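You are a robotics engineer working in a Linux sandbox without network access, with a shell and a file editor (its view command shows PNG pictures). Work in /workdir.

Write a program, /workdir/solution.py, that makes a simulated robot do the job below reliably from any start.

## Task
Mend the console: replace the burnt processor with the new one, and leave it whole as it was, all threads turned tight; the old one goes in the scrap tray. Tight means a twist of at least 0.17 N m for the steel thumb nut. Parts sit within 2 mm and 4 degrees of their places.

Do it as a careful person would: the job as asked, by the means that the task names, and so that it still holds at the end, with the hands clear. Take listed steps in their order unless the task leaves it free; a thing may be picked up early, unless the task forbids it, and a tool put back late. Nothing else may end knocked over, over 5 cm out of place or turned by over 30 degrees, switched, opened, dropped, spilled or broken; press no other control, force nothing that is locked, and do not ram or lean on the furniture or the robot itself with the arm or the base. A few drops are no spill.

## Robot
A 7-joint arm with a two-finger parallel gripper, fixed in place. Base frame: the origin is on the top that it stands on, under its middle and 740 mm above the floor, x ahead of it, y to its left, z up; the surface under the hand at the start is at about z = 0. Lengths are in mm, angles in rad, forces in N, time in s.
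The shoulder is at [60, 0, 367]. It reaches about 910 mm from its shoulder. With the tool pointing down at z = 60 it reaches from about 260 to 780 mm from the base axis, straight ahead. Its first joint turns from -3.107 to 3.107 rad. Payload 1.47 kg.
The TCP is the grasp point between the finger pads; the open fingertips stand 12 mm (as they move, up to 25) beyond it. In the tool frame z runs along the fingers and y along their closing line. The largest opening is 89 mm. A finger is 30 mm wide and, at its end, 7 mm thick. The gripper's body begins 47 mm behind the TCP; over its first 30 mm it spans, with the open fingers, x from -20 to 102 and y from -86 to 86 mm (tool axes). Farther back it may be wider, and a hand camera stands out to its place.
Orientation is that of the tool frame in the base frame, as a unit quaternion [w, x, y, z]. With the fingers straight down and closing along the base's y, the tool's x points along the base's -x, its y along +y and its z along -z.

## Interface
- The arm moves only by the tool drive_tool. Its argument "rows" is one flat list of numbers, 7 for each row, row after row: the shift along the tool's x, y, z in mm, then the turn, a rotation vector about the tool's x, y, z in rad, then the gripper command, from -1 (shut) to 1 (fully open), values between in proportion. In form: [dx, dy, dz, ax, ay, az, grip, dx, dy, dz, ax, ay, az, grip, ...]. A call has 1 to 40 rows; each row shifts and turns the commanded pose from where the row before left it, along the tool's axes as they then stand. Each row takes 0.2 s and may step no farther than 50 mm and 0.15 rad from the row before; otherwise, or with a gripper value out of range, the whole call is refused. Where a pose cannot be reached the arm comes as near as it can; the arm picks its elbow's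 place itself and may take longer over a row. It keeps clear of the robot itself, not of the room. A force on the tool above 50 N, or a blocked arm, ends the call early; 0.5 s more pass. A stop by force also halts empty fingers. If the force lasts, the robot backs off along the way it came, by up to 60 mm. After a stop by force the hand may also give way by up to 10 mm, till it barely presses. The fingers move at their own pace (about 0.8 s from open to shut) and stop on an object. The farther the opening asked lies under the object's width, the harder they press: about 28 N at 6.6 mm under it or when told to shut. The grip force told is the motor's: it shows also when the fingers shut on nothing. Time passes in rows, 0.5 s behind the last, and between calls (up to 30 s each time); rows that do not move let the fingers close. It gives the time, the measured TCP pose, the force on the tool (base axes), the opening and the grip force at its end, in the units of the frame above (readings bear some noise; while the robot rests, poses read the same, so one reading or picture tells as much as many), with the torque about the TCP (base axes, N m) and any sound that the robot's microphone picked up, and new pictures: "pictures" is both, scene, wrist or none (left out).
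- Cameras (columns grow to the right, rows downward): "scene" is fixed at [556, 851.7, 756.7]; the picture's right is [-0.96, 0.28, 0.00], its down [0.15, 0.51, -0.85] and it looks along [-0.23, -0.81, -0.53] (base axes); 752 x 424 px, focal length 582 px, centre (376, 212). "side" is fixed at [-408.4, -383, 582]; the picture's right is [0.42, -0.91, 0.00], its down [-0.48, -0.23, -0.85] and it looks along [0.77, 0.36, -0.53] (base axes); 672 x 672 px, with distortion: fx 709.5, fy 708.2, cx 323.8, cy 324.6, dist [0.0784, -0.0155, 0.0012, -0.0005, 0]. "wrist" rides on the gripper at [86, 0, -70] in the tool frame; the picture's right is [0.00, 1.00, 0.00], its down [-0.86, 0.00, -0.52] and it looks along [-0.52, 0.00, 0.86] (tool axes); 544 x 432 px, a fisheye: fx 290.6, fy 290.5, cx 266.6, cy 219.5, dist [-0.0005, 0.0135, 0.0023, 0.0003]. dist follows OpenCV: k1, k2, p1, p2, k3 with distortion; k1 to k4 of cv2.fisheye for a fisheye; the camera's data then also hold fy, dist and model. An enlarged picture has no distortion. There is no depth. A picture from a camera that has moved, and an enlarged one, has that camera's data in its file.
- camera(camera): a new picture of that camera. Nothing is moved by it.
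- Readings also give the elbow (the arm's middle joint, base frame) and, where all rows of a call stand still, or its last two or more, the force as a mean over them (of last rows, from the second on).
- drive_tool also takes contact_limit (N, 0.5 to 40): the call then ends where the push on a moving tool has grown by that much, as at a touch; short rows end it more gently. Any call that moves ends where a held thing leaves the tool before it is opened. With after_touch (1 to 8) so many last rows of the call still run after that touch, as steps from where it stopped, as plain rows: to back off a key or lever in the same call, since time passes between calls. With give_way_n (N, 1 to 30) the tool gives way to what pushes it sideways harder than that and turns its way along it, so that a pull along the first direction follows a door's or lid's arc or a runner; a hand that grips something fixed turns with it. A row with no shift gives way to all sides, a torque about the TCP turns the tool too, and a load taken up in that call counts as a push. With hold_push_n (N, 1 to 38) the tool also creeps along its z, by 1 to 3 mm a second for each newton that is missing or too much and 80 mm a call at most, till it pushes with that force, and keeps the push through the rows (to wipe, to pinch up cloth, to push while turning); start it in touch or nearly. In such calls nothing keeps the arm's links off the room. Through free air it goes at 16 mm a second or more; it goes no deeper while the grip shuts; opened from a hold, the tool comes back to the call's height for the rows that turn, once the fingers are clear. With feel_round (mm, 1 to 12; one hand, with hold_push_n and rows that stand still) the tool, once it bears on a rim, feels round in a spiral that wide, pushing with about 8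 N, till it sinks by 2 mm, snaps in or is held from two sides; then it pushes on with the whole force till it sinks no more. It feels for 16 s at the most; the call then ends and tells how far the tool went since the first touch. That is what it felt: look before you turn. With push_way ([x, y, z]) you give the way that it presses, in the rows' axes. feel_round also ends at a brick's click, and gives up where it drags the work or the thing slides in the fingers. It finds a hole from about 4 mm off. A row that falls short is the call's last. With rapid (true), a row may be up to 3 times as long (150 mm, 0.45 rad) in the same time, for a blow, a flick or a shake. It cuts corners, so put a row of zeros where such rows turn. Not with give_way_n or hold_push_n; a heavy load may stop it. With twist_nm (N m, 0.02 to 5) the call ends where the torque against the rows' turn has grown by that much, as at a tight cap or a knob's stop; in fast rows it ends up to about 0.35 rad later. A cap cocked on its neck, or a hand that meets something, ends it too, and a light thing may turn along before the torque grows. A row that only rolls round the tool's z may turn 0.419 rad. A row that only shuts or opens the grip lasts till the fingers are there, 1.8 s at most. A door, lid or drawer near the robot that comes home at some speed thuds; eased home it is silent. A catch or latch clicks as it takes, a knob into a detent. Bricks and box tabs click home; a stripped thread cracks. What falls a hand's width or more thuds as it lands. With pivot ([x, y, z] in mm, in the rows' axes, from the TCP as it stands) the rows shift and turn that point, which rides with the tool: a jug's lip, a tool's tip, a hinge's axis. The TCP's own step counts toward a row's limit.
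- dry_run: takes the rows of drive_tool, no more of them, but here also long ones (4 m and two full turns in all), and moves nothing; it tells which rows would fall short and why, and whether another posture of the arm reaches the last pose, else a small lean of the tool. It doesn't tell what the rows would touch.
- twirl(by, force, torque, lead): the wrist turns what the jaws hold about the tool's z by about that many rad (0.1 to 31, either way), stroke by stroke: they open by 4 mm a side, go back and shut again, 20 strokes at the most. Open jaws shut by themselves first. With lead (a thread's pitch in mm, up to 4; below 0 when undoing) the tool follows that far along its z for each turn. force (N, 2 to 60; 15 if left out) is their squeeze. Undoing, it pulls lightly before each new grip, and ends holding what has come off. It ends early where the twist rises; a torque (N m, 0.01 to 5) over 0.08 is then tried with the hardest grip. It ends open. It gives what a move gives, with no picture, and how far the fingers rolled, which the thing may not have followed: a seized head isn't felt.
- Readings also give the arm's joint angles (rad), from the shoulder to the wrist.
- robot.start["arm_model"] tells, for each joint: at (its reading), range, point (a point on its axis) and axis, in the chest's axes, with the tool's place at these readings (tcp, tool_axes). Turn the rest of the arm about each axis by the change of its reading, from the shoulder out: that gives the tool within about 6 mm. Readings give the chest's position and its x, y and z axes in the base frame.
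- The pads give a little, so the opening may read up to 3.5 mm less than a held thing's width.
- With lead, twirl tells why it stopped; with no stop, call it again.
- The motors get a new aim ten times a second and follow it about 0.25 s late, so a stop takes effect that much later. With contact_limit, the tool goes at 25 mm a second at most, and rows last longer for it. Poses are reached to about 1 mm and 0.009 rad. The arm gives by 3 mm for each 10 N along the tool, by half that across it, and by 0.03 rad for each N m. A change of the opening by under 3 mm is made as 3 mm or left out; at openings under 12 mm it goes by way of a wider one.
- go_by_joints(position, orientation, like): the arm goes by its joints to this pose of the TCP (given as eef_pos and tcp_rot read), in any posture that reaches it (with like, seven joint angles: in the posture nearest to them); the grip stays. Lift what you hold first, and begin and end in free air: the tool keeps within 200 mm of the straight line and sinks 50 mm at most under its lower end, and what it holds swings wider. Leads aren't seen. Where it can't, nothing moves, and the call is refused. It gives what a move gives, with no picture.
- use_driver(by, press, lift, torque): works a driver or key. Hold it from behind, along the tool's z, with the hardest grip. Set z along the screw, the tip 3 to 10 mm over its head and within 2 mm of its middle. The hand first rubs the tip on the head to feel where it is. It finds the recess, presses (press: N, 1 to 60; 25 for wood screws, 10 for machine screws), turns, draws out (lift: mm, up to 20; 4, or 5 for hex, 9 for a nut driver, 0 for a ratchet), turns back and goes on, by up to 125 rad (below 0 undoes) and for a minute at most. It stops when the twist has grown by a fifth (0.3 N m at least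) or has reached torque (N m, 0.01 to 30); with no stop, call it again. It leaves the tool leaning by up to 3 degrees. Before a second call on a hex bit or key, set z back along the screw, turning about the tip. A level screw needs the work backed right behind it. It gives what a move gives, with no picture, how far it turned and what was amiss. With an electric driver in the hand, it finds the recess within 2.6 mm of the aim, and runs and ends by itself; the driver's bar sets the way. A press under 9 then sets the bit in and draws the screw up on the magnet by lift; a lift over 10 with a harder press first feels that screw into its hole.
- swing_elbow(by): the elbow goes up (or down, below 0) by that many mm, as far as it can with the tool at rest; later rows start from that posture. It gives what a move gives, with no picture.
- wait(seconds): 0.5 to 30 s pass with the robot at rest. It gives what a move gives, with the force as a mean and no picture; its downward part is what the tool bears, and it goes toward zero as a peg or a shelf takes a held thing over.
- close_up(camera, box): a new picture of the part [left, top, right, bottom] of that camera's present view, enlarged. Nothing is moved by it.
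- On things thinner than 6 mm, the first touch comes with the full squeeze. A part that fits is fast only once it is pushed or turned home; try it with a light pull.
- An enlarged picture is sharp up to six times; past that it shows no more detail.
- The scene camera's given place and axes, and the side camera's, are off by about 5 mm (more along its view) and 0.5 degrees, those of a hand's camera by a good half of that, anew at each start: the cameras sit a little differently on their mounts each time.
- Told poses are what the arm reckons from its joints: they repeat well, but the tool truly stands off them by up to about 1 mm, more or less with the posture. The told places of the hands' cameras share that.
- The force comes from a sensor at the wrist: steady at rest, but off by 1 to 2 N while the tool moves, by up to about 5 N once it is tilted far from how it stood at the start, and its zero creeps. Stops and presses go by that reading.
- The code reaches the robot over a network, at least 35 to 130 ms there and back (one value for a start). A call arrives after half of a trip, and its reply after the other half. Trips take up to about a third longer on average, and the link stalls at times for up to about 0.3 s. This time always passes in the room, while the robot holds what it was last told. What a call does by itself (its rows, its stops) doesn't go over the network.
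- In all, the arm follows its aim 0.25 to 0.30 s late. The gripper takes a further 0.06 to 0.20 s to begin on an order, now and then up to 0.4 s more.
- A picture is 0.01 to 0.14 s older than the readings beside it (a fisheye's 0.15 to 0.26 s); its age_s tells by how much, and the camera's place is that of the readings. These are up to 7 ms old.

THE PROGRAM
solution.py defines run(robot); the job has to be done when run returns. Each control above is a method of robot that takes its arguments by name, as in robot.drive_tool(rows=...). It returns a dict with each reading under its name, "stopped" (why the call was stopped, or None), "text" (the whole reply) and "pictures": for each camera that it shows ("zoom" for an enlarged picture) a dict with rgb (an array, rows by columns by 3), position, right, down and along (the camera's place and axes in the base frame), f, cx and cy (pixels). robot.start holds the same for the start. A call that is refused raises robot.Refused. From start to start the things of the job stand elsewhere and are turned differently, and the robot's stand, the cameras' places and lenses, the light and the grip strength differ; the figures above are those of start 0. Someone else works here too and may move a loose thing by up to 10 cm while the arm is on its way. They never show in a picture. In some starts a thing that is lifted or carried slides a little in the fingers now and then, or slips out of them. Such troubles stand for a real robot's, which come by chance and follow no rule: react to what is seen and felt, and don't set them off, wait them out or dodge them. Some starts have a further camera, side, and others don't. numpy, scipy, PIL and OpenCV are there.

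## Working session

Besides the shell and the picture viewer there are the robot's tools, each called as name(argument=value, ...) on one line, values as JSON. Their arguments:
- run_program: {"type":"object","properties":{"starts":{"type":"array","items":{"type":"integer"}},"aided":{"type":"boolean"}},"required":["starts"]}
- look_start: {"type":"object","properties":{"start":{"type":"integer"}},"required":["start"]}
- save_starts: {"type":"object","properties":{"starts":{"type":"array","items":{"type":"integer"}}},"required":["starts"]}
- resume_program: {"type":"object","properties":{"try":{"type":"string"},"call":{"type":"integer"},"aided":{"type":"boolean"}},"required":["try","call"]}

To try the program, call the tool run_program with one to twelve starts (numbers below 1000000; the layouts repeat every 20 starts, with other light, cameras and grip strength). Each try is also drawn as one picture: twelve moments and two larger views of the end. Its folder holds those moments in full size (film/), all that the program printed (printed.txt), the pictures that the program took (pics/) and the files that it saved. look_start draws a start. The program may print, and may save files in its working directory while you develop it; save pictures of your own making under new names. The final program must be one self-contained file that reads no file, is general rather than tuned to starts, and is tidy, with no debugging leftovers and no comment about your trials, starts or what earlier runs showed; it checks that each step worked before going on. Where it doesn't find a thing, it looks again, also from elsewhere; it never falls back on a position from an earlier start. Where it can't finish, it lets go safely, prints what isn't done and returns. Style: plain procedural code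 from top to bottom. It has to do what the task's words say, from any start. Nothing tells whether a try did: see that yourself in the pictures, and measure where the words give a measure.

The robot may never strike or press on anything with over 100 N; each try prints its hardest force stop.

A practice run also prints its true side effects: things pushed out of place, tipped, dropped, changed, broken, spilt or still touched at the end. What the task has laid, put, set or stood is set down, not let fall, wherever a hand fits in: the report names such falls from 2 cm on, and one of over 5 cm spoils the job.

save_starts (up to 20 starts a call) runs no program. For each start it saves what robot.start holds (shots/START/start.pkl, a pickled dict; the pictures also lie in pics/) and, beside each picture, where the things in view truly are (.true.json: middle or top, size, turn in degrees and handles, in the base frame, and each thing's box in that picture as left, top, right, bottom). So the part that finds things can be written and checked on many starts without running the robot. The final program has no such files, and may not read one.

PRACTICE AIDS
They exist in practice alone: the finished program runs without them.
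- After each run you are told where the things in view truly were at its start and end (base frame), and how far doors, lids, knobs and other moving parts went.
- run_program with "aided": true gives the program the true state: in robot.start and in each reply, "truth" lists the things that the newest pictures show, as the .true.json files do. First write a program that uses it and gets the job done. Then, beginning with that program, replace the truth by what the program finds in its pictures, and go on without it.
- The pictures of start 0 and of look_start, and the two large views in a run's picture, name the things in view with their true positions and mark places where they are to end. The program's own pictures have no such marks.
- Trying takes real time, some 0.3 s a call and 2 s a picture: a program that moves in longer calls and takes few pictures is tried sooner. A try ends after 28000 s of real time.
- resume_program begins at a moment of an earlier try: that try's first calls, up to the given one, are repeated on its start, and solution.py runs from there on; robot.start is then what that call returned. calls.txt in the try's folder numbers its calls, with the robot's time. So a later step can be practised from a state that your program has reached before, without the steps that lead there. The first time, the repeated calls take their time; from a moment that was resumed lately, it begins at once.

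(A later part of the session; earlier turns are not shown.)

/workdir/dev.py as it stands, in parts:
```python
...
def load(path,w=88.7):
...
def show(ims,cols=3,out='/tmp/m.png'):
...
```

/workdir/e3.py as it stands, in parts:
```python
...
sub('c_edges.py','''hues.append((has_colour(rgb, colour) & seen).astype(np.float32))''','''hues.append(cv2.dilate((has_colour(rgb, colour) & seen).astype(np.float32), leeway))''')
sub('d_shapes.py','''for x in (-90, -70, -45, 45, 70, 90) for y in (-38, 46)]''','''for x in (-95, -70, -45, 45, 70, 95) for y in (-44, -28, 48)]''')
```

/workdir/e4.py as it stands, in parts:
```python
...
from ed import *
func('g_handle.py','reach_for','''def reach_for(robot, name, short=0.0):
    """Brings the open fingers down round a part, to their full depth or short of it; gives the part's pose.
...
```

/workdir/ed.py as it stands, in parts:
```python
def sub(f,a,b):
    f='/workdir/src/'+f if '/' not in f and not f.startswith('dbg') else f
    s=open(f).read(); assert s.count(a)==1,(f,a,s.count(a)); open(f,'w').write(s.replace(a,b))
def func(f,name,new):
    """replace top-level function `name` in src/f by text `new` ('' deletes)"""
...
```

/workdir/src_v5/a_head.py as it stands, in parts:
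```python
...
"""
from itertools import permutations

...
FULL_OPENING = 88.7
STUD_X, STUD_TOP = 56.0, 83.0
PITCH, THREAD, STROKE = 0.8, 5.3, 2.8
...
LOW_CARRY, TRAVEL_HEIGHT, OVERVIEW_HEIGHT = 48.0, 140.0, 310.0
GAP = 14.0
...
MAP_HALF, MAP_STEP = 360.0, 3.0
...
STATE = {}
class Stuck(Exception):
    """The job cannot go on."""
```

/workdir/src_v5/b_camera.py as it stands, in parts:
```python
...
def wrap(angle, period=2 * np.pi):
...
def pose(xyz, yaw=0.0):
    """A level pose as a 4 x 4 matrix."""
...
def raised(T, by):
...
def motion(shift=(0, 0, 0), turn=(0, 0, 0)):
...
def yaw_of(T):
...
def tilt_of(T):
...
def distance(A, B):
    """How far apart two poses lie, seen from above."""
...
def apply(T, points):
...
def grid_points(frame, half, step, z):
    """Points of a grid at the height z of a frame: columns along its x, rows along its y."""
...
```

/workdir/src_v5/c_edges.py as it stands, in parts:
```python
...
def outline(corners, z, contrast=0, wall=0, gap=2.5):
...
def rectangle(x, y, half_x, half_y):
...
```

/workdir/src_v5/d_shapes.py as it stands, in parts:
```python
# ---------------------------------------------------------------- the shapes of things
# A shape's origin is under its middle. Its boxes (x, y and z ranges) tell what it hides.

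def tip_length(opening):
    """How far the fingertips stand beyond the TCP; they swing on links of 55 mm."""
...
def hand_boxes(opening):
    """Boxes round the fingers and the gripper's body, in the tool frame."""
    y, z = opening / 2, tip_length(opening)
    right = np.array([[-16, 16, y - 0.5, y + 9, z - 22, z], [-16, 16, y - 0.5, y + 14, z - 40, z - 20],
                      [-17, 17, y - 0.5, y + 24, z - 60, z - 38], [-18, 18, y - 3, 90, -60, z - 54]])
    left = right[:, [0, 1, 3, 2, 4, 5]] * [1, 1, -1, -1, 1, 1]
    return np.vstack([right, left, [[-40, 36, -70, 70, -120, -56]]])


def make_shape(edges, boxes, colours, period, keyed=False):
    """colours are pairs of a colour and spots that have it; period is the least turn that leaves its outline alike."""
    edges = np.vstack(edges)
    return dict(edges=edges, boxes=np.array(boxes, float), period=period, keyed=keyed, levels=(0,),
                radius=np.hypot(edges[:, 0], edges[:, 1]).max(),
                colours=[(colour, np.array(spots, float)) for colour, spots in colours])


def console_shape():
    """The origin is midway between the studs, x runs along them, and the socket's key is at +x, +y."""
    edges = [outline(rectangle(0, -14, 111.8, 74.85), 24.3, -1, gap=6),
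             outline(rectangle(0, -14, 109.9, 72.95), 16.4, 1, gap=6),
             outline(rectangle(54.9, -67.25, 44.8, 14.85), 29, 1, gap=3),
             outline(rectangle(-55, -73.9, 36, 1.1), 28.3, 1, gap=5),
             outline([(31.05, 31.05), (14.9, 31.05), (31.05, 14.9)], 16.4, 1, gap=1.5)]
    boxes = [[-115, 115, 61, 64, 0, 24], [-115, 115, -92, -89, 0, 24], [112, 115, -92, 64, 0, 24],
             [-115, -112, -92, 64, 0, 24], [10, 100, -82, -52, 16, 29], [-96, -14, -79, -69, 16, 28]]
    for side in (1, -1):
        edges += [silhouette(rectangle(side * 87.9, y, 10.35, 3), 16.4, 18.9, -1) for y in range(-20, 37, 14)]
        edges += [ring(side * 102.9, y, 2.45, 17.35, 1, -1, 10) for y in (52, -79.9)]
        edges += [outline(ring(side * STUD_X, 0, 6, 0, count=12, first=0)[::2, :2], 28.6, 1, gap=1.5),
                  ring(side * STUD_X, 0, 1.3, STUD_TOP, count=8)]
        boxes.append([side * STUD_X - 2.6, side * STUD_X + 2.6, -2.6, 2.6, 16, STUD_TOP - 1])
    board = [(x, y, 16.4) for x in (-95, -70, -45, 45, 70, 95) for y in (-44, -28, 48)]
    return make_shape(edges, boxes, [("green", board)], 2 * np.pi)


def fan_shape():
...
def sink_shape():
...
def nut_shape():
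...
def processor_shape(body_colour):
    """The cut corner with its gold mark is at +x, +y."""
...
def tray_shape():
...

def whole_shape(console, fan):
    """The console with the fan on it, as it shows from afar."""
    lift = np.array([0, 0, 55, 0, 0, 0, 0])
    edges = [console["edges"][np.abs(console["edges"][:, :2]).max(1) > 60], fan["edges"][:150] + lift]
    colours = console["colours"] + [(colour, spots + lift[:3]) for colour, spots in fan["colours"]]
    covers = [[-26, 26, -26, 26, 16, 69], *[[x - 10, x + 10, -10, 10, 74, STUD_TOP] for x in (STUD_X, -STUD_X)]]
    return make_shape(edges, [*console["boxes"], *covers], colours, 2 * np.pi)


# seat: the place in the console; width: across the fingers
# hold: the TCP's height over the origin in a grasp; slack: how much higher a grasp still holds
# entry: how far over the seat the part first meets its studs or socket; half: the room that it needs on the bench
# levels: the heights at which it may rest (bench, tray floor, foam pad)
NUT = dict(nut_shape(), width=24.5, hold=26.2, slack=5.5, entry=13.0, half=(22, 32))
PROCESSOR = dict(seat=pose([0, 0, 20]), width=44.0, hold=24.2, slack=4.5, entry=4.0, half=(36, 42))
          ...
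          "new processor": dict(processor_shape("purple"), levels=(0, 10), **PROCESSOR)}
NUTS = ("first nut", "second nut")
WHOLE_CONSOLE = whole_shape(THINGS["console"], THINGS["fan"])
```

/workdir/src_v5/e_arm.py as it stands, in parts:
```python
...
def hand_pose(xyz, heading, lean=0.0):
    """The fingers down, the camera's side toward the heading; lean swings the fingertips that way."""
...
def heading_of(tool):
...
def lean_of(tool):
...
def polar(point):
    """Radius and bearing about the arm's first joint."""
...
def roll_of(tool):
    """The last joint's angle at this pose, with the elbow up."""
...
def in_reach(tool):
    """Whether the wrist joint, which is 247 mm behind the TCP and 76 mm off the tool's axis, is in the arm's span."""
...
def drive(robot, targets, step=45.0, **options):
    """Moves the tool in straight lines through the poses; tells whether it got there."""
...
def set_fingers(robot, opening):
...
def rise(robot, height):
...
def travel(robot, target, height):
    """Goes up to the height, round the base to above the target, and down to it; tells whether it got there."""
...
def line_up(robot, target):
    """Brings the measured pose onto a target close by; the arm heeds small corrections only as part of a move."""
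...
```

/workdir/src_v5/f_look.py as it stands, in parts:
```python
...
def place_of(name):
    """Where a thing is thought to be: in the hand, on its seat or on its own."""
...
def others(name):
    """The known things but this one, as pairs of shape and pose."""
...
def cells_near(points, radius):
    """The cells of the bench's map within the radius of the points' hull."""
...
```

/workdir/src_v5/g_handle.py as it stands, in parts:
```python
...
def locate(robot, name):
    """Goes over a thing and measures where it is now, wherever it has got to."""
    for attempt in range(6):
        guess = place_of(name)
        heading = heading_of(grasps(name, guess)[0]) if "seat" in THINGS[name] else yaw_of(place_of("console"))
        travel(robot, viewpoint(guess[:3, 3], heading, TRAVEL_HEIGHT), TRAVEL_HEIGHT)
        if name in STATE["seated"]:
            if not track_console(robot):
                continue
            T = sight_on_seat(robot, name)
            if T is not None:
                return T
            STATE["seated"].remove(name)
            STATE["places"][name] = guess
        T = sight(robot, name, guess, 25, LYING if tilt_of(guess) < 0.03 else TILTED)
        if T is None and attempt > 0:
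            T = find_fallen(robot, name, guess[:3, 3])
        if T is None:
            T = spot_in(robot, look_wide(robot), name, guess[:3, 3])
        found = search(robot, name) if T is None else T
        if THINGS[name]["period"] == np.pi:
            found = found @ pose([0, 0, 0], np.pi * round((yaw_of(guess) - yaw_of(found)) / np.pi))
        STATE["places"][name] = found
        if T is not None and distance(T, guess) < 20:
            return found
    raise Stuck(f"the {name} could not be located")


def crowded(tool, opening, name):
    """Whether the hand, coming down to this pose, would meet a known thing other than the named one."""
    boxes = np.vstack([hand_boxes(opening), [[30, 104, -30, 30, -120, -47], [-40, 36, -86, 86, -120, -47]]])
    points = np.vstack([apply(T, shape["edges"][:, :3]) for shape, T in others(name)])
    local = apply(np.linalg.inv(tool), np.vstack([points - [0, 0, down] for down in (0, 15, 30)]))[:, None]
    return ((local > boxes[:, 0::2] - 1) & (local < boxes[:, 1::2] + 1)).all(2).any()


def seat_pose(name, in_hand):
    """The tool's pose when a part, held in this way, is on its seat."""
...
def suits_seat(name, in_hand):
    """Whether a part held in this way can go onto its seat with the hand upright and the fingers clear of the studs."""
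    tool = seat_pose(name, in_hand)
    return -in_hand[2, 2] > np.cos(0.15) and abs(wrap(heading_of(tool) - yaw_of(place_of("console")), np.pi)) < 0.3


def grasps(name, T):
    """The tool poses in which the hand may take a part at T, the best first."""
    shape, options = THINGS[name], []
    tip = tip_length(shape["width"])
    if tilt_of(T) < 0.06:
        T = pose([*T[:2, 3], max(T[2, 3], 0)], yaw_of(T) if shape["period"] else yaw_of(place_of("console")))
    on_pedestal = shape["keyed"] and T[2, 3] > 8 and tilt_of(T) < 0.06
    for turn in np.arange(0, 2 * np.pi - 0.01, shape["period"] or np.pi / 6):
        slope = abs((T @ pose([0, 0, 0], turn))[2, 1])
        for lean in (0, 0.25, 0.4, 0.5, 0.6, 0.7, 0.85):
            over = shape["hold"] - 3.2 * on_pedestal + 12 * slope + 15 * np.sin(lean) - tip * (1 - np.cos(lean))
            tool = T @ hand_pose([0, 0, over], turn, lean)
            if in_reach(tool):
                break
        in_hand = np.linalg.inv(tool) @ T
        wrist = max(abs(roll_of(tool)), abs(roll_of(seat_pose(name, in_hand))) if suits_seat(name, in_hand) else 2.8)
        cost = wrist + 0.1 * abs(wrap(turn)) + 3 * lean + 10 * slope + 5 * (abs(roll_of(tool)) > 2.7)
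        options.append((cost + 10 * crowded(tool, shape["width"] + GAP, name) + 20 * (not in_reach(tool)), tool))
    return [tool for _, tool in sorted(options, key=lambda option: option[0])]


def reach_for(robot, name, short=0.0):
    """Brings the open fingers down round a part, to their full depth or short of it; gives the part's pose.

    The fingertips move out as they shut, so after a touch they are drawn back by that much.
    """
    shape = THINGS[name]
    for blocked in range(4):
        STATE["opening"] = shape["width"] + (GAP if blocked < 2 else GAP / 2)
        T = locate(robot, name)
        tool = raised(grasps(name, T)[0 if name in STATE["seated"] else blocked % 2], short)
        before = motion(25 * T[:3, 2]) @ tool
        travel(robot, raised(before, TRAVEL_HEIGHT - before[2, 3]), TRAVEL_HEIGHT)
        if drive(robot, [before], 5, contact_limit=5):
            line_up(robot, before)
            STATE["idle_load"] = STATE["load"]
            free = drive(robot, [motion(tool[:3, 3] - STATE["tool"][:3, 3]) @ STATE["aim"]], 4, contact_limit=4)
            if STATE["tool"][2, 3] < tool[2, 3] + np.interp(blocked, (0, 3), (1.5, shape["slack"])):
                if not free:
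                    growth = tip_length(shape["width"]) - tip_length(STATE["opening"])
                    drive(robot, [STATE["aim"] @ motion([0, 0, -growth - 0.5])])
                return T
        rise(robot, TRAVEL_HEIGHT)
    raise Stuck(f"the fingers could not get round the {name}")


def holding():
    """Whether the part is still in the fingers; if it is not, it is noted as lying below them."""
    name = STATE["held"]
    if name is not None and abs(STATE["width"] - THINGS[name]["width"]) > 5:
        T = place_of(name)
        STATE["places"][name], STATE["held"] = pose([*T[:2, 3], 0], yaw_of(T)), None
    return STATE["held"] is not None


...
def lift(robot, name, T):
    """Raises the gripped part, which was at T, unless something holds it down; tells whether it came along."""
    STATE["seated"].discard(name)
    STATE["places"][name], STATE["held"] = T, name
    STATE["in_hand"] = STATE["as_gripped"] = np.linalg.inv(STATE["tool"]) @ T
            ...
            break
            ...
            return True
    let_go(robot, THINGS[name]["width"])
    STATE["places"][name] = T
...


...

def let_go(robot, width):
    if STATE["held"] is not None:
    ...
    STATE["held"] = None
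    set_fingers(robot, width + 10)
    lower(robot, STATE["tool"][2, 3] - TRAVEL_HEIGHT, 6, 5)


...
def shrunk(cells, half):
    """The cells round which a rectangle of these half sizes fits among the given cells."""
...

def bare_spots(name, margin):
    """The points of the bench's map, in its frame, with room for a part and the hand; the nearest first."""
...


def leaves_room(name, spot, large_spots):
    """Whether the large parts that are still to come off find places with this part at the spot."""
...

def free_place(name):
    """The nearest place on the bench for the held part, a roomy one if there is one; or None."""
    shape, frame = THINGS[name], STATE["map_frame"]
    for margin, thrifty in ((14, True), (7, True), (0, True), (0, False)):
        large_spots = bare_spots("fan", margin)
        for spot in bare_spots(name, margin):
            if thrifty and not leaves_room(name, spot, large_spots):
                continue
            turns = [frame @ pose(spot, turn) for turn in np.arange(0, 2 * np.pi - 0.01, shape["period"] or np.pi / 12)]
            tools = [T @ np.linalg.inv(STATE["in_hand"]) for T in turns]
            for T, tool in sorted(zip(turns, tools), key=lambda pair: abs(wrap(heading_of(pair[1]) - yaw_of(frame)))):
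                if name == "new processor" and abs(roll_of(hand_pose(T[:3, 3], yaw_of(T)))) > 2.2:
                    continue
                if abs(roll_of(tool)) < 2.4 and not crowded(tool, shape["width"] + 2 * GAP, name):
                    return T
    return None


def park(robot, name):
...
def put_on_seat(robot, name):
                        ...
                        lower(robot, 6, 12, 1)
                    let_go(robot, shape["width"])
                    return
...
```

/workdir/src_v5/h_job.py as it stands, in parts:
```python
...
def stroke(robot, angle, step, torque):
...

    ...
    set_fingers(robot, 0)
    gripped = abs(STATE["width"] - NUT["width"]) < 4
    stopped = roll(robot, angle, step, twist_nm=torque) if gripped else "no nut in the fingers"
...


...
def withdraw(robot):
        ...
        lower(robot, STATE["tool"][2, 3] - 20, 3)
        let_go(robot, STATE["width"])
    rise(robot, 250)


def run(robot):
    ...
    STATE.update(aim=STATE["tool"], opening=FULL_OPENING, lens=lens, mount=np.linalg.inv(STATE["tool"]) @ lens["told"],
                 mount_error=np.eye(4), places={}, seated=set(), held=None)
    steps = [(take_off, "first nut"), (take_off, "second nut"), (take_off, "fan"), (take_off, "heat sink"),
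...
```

View /tmp/m.png

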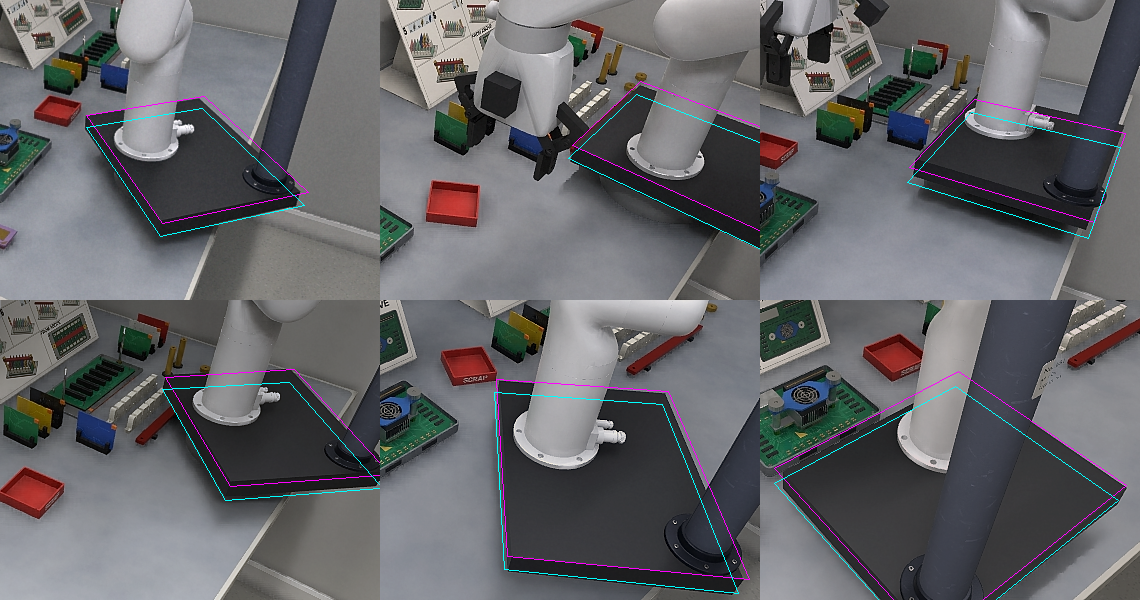

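```bash
cd /workdir && cat > e5.py <<'E'
import sys; sys.path.insert(0,'/workdir')
from ed import *
# shapes
sub('d_shapes.py','''    right = np.array([[-16, 16, y - 0.5, y + 9, z - 22, z], [-16, 16, y - 0.5, y + 14, z - 40, z - 20],
''','''    right = np.array([[-16, 16, y - 0.5, y + 9, z - 7, z], [-16, 16, y - 0.5, y + 13, z - 40, z - 7],
''')
sub('d_shapes.py','''    return dict(edges=edges, boxes=np.array(boxes, float), period=period, keyed=keyed, levels=(0,),
''','''    return dict(edges=edges, bulk=edges[:, :3], boxes=np.array(boxes, float), period=period, keyed=keyed, levels=(0,),
''')
sub('d_shapes.py','''    return make_shape(edges, boxes, [("green", board)], 2 * np.pi)
''','''    bulk = np.vstack([*edges, outline(rectangle(0, -14, 115, 78), 24, gap=5)])[:, :3]
    return dict(make_shape(edges, boxes, [("green", board)], 2 * np.pi), bulk=bulk)
''')
sub('d_shapes.py','''# A shape's origin is under its middle. Its boxes (x, y and z ranges) tell what it hides.''',
'''# A shape's origin is under its middle. Its boxes (x, y and z ranges) tell what it hides, its bulk where it is in the way.''')
sub('d_shapes.py','''def whole_shape(''','''def stand_shape():
    """The raised plate that the arm stands on, in the base frame."""
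    return make_shape([outline(rectangle(6, 47, 142, 175), 100, gap=8)], [[-136, 148, -128, 222, 70, 100]], [], 0)


def whole_shape(''')
sub('d_shapes.py','''# seat: the place in the console; width: across the fingers
# hold: the TCP's height over the origin in a grasp; slack: how much higher a grasp still holds
''','''# seat: the place in the console
# grips: the TCP's x and height in a grasp, and the width there, the usual one first; slack: how much higher one holds
''')
s=open('/workdir/src/d_shapes.py').read()
a=s.index('NUT = dict'); b=s.index('NUTS = (')
s=s[:a]+'''NUT = dict(nut_shape(), grips=[(0, 26.2, NUT_WIDTH)], slack=5.5, entry=13.0, half=(22, 32))
PROCESSOR = dict(seat=pose([0, 0, 20]), grips=[(0, 24.2, 44)], slack=4.5, entry=4.0, half=(36, 42))
THINGS = {"console": console_shape(),
          "tray": tray_shape(),
          "stand": stand_shape(),
          "first nut": dict(NUT, seat=pose([STUD_X, 0, 70])),
          "second nut": dict(NUT, seat=pose([-STUD_X, 0, 70])),
          "fan": dict(fan_shape(), seat=pose([0, 0, 55]), grips=[(0, 24.8, 50), (57, 27.5, 18), (-57, 27.5, 18)],
                      slack=7.0, entry=16.0, half=(70, 46)),
          "heat sink": dict(sink_shape(), seat=pose([0, 0, 29]), grips=[(0, 24, 52), (56, 31, 13), (-56, 31, 13)],
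                            slack=12.0, entry=54.0, half=(70, 46)),
          "burnt processor": dict(processor_shape("brown"), levels=(0, 4), **PROCESSOR),
          "new processor": dict(processor_shape("purple"), levels=(0, 10), **PROCESSOR)}
'''+s[b:]
open('/workdir/src/d_shapes.py','w').write(s)
sub('a_head.py','STUD_X, STUD_TOP = 56.0, 83.0','STUD_X, STUD_TOP, NUT_WIDTH = 56.0, 83.0, 24.5')
sub('a_head.py','from itertools import permutations','from itertools import permutations, product')
# handling
sub('g_handle.py','heading_of(grasps(name, guess)[0]) if','heading_of(grasps(name, guess)[0][0]) if')
sub('g_handle.py','''    points = np.vstack([apply(T, shape["edges"][:, :3]) for shape, T in others(name)])''','''    points = np.vstack([apply(T, shape["bulk"]) for shape, T in others(name)])''')
sub('g_handle.py','''    """Whether a part held in this way can go onto its seat with the hand upright and the fingers clear of the studs."""
    tool = seat_pose(name, in_hand)
    return -in_hand[2, 2] > np.cos(0.15) and abs(wrap(heading_of(tool) - yaw_of(place_of("console")), np.pi)) < 0.3
''','''    """Whether a part held in this way can go onto its seat with the hand upright and the fingers clear of the studs."""
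    askew = wrap(heading_of(seat_pose(name, in_hand)) - yaw_of(place_of("console")), np.pi)
    return -in_hand[2, 2] > np.cos(0.15) and abs(askew) < 0.3 and abs(in_hand[0, 3]) < 20
''')
func('g_handle.py','grasps','''def grasps(name, T, blocked=()):
    """The ways to take a part at T as pairs of tool pose and width, the best first; blocked ones were tried in vain."""
    shape, options = THINGS[name], []
    if tilt_of(T) < 0.06:
        T = pose([*T[:2, 3], max(T[2, 3], 0)], yaw_of(T) if shape["period"] else yaw_of(place_of("console")))
    on_pedestal = shape["keyed"] and T[2, 3] > 8 and tilt_of(T) < 0.06
    grips, blocked = (shape["grips"][:1], ()) if name in STATE["seated"] else (shape["grips"], blocked)
    for (x, hold, width), turn in product(grips, np.arange(0, 2 * np.pi - 0.01, shape["period"] or np.pi / 6)):
        slope = abs((T @ pose([0, 0, 0], turn))[2, 1])
        for lean in (0, 0.25, 0.4, 0.5, 0.6, 0.7, 0.85):
            over = hold - 3.2 * on_pedestal + 12 * slope + 15 * np.sin(lean) - tip_length(width) * (1 - np.cos(lean))
            tool = T @ hand_pose([x, 0, over], turn, lean)
            if in_reach(tool):
                break
        in_hand = np.linalg.inv(tool) @ T
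        wrist = max(abs(roll_of(tool)), abs(roll_of(seat_pose(name, in_hand))) if suits_seat(name, in_hand) else 2.8)
        cost = wrist + 0.1 * abs(wrap(turn)) + 3 * lean + 10 * slope + 5 * (abs(roll_of(tool)) > 2.7) + 3 * (x != 0)
        tries = sum(distance(tool, old) < 5 and abs(tool[:3, 1] @ old[:3, 1]) > 0.8 for old in blocked)
        options.append((cost + 7 * tries + 10 * crowded(tool, width + GAP, name) + 20 * (not in_reach(tool)), tool, width))
    return [option[1:] for option in sorted(options, key=lambda option: option[0])]
''')
func('g_handle.py','reach_for','''def reach_for(robot, name, short=0.0):
    """Brings the open fingers down round a part, to their full depth or short of it; gives the part's pose.

    The fingertips move out as they shut, so after a touch they are drawn back by that much.
    """
    blocked = []
    for attempt in range(6):
        gap = GAP if attempt < 3 else GAP / 2
        STATE["opening"] = THINGS[name]["grips"][0][2] + gap
        T = locate(robot, name)
        tool, STATE["grip"] = grasps(name, T, blocked)[0]
        tool, STATE["opening"] = raised(tool, short), STATE["grip"] + gap
        before = motion(25 * T[:3, 2]) @ tool
        travel(robot, raised(before, TRAVEL_HEIGHT - before[2, 3]), TRAVEL_HEIGHT)
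        if drive(robot, [before], 5, contact_limit=5):
            line_up(robot, before)
            STATE["idle_load"] = STATE["load"]
            free = drive(robot, [motion(tool[:3, 3] - STATE["tool"][:3, 3]) @ STATE["aim"]], 4, contact_limit=4)
            if STATE["tool"][2, 3] < tool[2, 3] + np.interp(attempt, (0, 3), (1.5, THINGS[name]["slack"])):
                if not free:
                    growth = tip_length(STATE["grip"]) - tip_length(STATE["opening"])
                    drive(robot, [STATE["aim"] @ motion([0, 0, -growth - 0.5])])
                return T
        blocked.append(tool)
        rise(robot, TRAVEL_HEIGHT)
    raise Stuck(f"the fingers could not get round the {name}")
''')
s=open('/workdir/src/g_handle.py').read()
s=s.replace('let_go(robot, THINGS[name]["width"])','let_go(robot)').replace('let_go(robot, shape["width"])','let_go(robot)')
s=s.replace('def let_go(robot, width):','def let_go(robot):').replace('set_fingers(robot, width + 10)','set_fingers(robot, STATE["grip"] + 10)')
s=s.replace('THINGS[name]["width"]','STATE["grip"]').replace('shape["width"]','STATE["grip"]')
open('/workdir/src/g_handle.py','w').write(s)
s=open('/workdir/src/h_job.py').read()
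s=s.replace('NUT["width"]','NUT_WIDTH').replace('let_go(robot, STATE["width"])','let_go(robot)').replace('places={}, seated','places={"stand": np.eye(4)}, seated')
open('/workdir/src/h_job.py','w').write(s)
func('g_handle.py','bare_spots','''def bare_spots(name, margin, across=False):
    """The points of the bench's map with room for a part and the hand, along the console or across; nearest first."""
    free, order = STATE["bench"].copy(), -1 if across else 1
    for other, T in others(STATE["held"]):
        free &= ~cells_near(apply(T, other["bulk"]), 6)
    free = shrunk(free, np.add(THINGS[name]["half"], margin)[::order])
    free &= shrunk(STATE["low"], np.add((50, 85), margin)[::order])
    spots = grid_points(np.eye(4), (MAP_HALF, MAP_HALF), MAP_STEP, 0)[::2, ::2][free[::2, ::2]]
    radius = polar(apply(STATE["map_frame"], spots).T)[0]
    spots = spots[(radius > 250 + 300 * lean_of(STATE["aim"])) & (radius < 670)]
    return spots[np.argsort(np.linalg.norm(apply(STATE["map_frame"], spots) - STATE["aim"][:3, 3], axis=1))]
''')
func('g_handle.py','free_place','''def free_place(name):
    """The nearest place on the bench for the held part, a roomy one if there is one; or None."""
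    turns = np.arange(0, 2 * np.pi - 0.01, THINGS[name]["period"] or np.pi / 12)
    for thrifty, margin, across in product(THRIFT, (14, 7, 0), (False, True)):
        large_spots = bare_spots("fan", margin)
        for spot in bare_spots(name, margin, across):
            if thrifty and not leaves_room(name, spot, large_spots):
                continue
            frame = STATE["map_frame"] @ pose(spot, across * np.pi / 2)
            places = [frame @ pose([0, 0, 0], turn) for turn in turns]
            tools = [T @ np.linalg.inv(STATE["in_hand"]) for T in places]
            for T, tool in sorted(zip(places, tools), key=lambda pair: abs(wrap(heading_of(pair[1]) - yaw_of(frame)))):
                if name == "new processor" and abs(roll_of(hand_pose(T[:3, 3], yaw_of(T)))) > 2.2:
                    continue
                if abs(roll_of(tool)) < 2.4 and not crowded(tool, STATE["grip"] + 2 * GAP, name):
                    return T
    return None
''')
E
python3 e5.py && cat > plan_test.py <<'E'
exec(open('/workdir/dev.py').read())
THRIFT=(True,False) if sys.argv[1]=='1' else (False,)
_bs=bare_spots
def bare_spots(name,margin,across=False):
    global last; last=(margin,int(across)); return _bs(name,margin,across)
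ims=[]; seen={}
for f in sorted(glob.glob('/workdir/runs/02[0234]*/state.pkl')):
    s=int(f.split('start')[1].split('/')[0])
    if s%20 in (0,3,5,8,11,13,16,17,18,19,6,9) and seen.get(s%20,0)<(3 if s%20 in(8,18) else 1): seen[s%20]=seen.get(s%20,0)+1
    else: continue
    STATE.update(pickle.load(open(f,'rb'))); F=STATE['map_frame']; out=[]
    STATE['places']['stand']=np.eye(4)
    STATE['low']=np.any([STATE['bench'],*[cells_near(apply(T, shape['edges'][:, :3]), 45) for shape, T in others(None)]],0)
    im=np.dstack([STATE['bench']*200]*3).astype(np.uint8)
    r=polar(grid_points(F,(MAP_HALF,MAP_HALF),MAP_STEP,0).transpose(2,0,1))[0]; im[(r<250)|(r>670)]//=2
    for name in (*NUTS,'fan','heat sink'):
        x=THINGS[name]['seat'][0,3]
        STATE['seated'].discard(name); STATE['held']=name; STATE['grip']=THINGS[name]['grips'][0][2]
        STATE['in_hand']=motion([0,0,THINGS[name]['grips'][0][1]],[np.pi,0,0]); STATE['aim']=STATE['tool']=F@hand_pose([x,0,130],0)
        t=time.time(); T=free_place(name); STATE['held']=None
        if T is None: out.append(None); continue
        STATE['places'][name]=T; out.append(f"{np.round((np.linalg.inv(F)@T)[:2,3]).astype(int).tolist()}m{last[0]}{'x'*last[1]} {time.time()-t:.0f}s")
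        im[cells_near(apply(T,THINGS[name]['edges'][:,:3]),1)]=(255,0,0)
    print(s%20,*out,flush=True); ims.append(im[::-1])
show(ims,6,f'/tmp/p{sys.argv[1]}.png')
E
(timeout 500 python3 plan_test.py 1 > /tmp/c1.txt 2>&1 &); timeout 500 python3 plan_test.py 0 > /tmp/c2.txt 2>&1; sleep 25; cat /tmp/c1.txt; echo; cat /tmp/c2.txt
```

```text
/workdir/src/f_look.py:260: RuntimeWarning: overflow encountered in multiply
  return cv2.distanceTransform(1 - mask, cv2.DIST_L2, 3) * MAP_STEP <= radius
6 [54, 132]m14 0s [-54, 132]m14 0s [0, 216]m14 0s [-162, 210]m14 0s
16 [174, 0]m14 0s [12, 126]m14 0s [54, 210]m14 0s [216, 210]m14 0s
17 [174, 0]m14 0s [18, 132]m14 0s [60, 216]m14 0s [198, 240]m14x 0s
18 [246, 42]m7 0s [-276, 54]m7 0s [210, -30]m7 0s [228, 198]m7 0s
19 [90, 132]m14 0s [-264, 6]m14 0s [216, 0]m14 0s [120, 216]m14 0s
0 [162, 0]m7 0s [-168, 0]m7 0s [150, 198]m7 0s [-282, 120]m7 0s
3 [174, 0]m14 0s [234, 0]m14 0s [72, 144]m14 0s [114, 240]m14 0s
8 [168, 0]m7 0s [-270, -84]m7 0s [216, 210]m7 0s [-282, -162]m7 0s
5 [162, 0]m7 0s [-168, -48]m7 0s [150, 198]m7 0s [-264, -60]m7 0s
8 [168, 0]m7 0s [-264, -90]m7 0s [216, 198]m7 0s [-282, 132]m7 0s
13 [162, 30]m7 0s [90, 126]m7 0s [210, -42]m7 0s [120, 210]m14 0s
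18 [246, 42]m7 0s [-276, 54]m7 0s [210, -30]m7 0s [228, 204]m7 0s
8 [162, 0]m7 0s [-264, -90]m7 0s [210, 198]m7 0s [-282, 132]m7 0s
9 [24, 126]m14 0s [-54, 132]m14 0s [42, 210]m14 0s [-120, 216]m14 0s
11 [174, 0]m14 0s [66, 126]m14 0s [108, 210]m14 0s [-276, 72]m14 0s
18 [162, 0]m7 0s [-270, 54]m7 0s [228, 198]m7 0s [-282, -162]m7 0s

/workdir/src/f_look.py:260: RuntimeWarning: overflow encountered in multiply
  return cv2.distanceTransform(1 - mask, cv2.DIST_L2, 3) * MAP_STEP <= radius
6 [54, 132]m14 0s [-54, 132]m14 0s [0, 216]m14 0s [-162, 210]m14 0s
16 [174, 0]m14 0s [12, 126]m14 0s [54, 210]m14 0s [216, 210]m14 0s
17 [174, 0]m14 0s [18, 132]m14 0s [60, 216]m14 0s [198, 240]m14x 0s
18 [174, 0]m14 0s [234, 0]m14 0s [228, 198]m7 0s [-282, 60]m0 0s
19 [168, 0]m14 0s [90, 132]m14 0s [120, 216]m14 0s [-264, 6]m0 0s
0 [174, 0]m14 0s [114, 132]m14 0s [156, 216]m14 0s [-282, 120]m7 0s
3 [174, 0]m14 0s [60, 126]m14 0s [108, 210]m14 0s [234, 276]m0 0s
8 [174, 0]m14 0s [-270, -96]m14 0s [216, 210]m7 0s [-282, -168]m7 0s
5 [174, 0]m14 0s [-246, -54]m14 0s [156, 210]m14 0s [-282, -144]m7 0s
8 [174, 0]m14 0s [-276, -90]m14 0s [216, 198]m7 0s [-282, 132]m7 0s
13 [174, 0]m14 0s [96, 132]m14 0s [126, 216]m14 0s [204, -66]m0 0s
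18 [168, 0]m14 0s [228, 0]m14 0s [228, 204]m7 0s [-282, 60]m0 0s
8 [174, 0]m14 0s [-270, -96]m14 0s [210, 198]m7 0s [-282, 132]m7 0s
9 [24, 126]m14 0s [-54, 132]m14 0s [42, 210]m14 0s [-120, 216]m14 0s
11 [174, 0]m14 0s [66, 126]m14 0s [108, 210]m14 0s [-276, 72]m14 0s
18 [174, 0]m14 0s [-276, 60]m14 0s [228, 198]m7 0s [-282, -162]m7 0s
```

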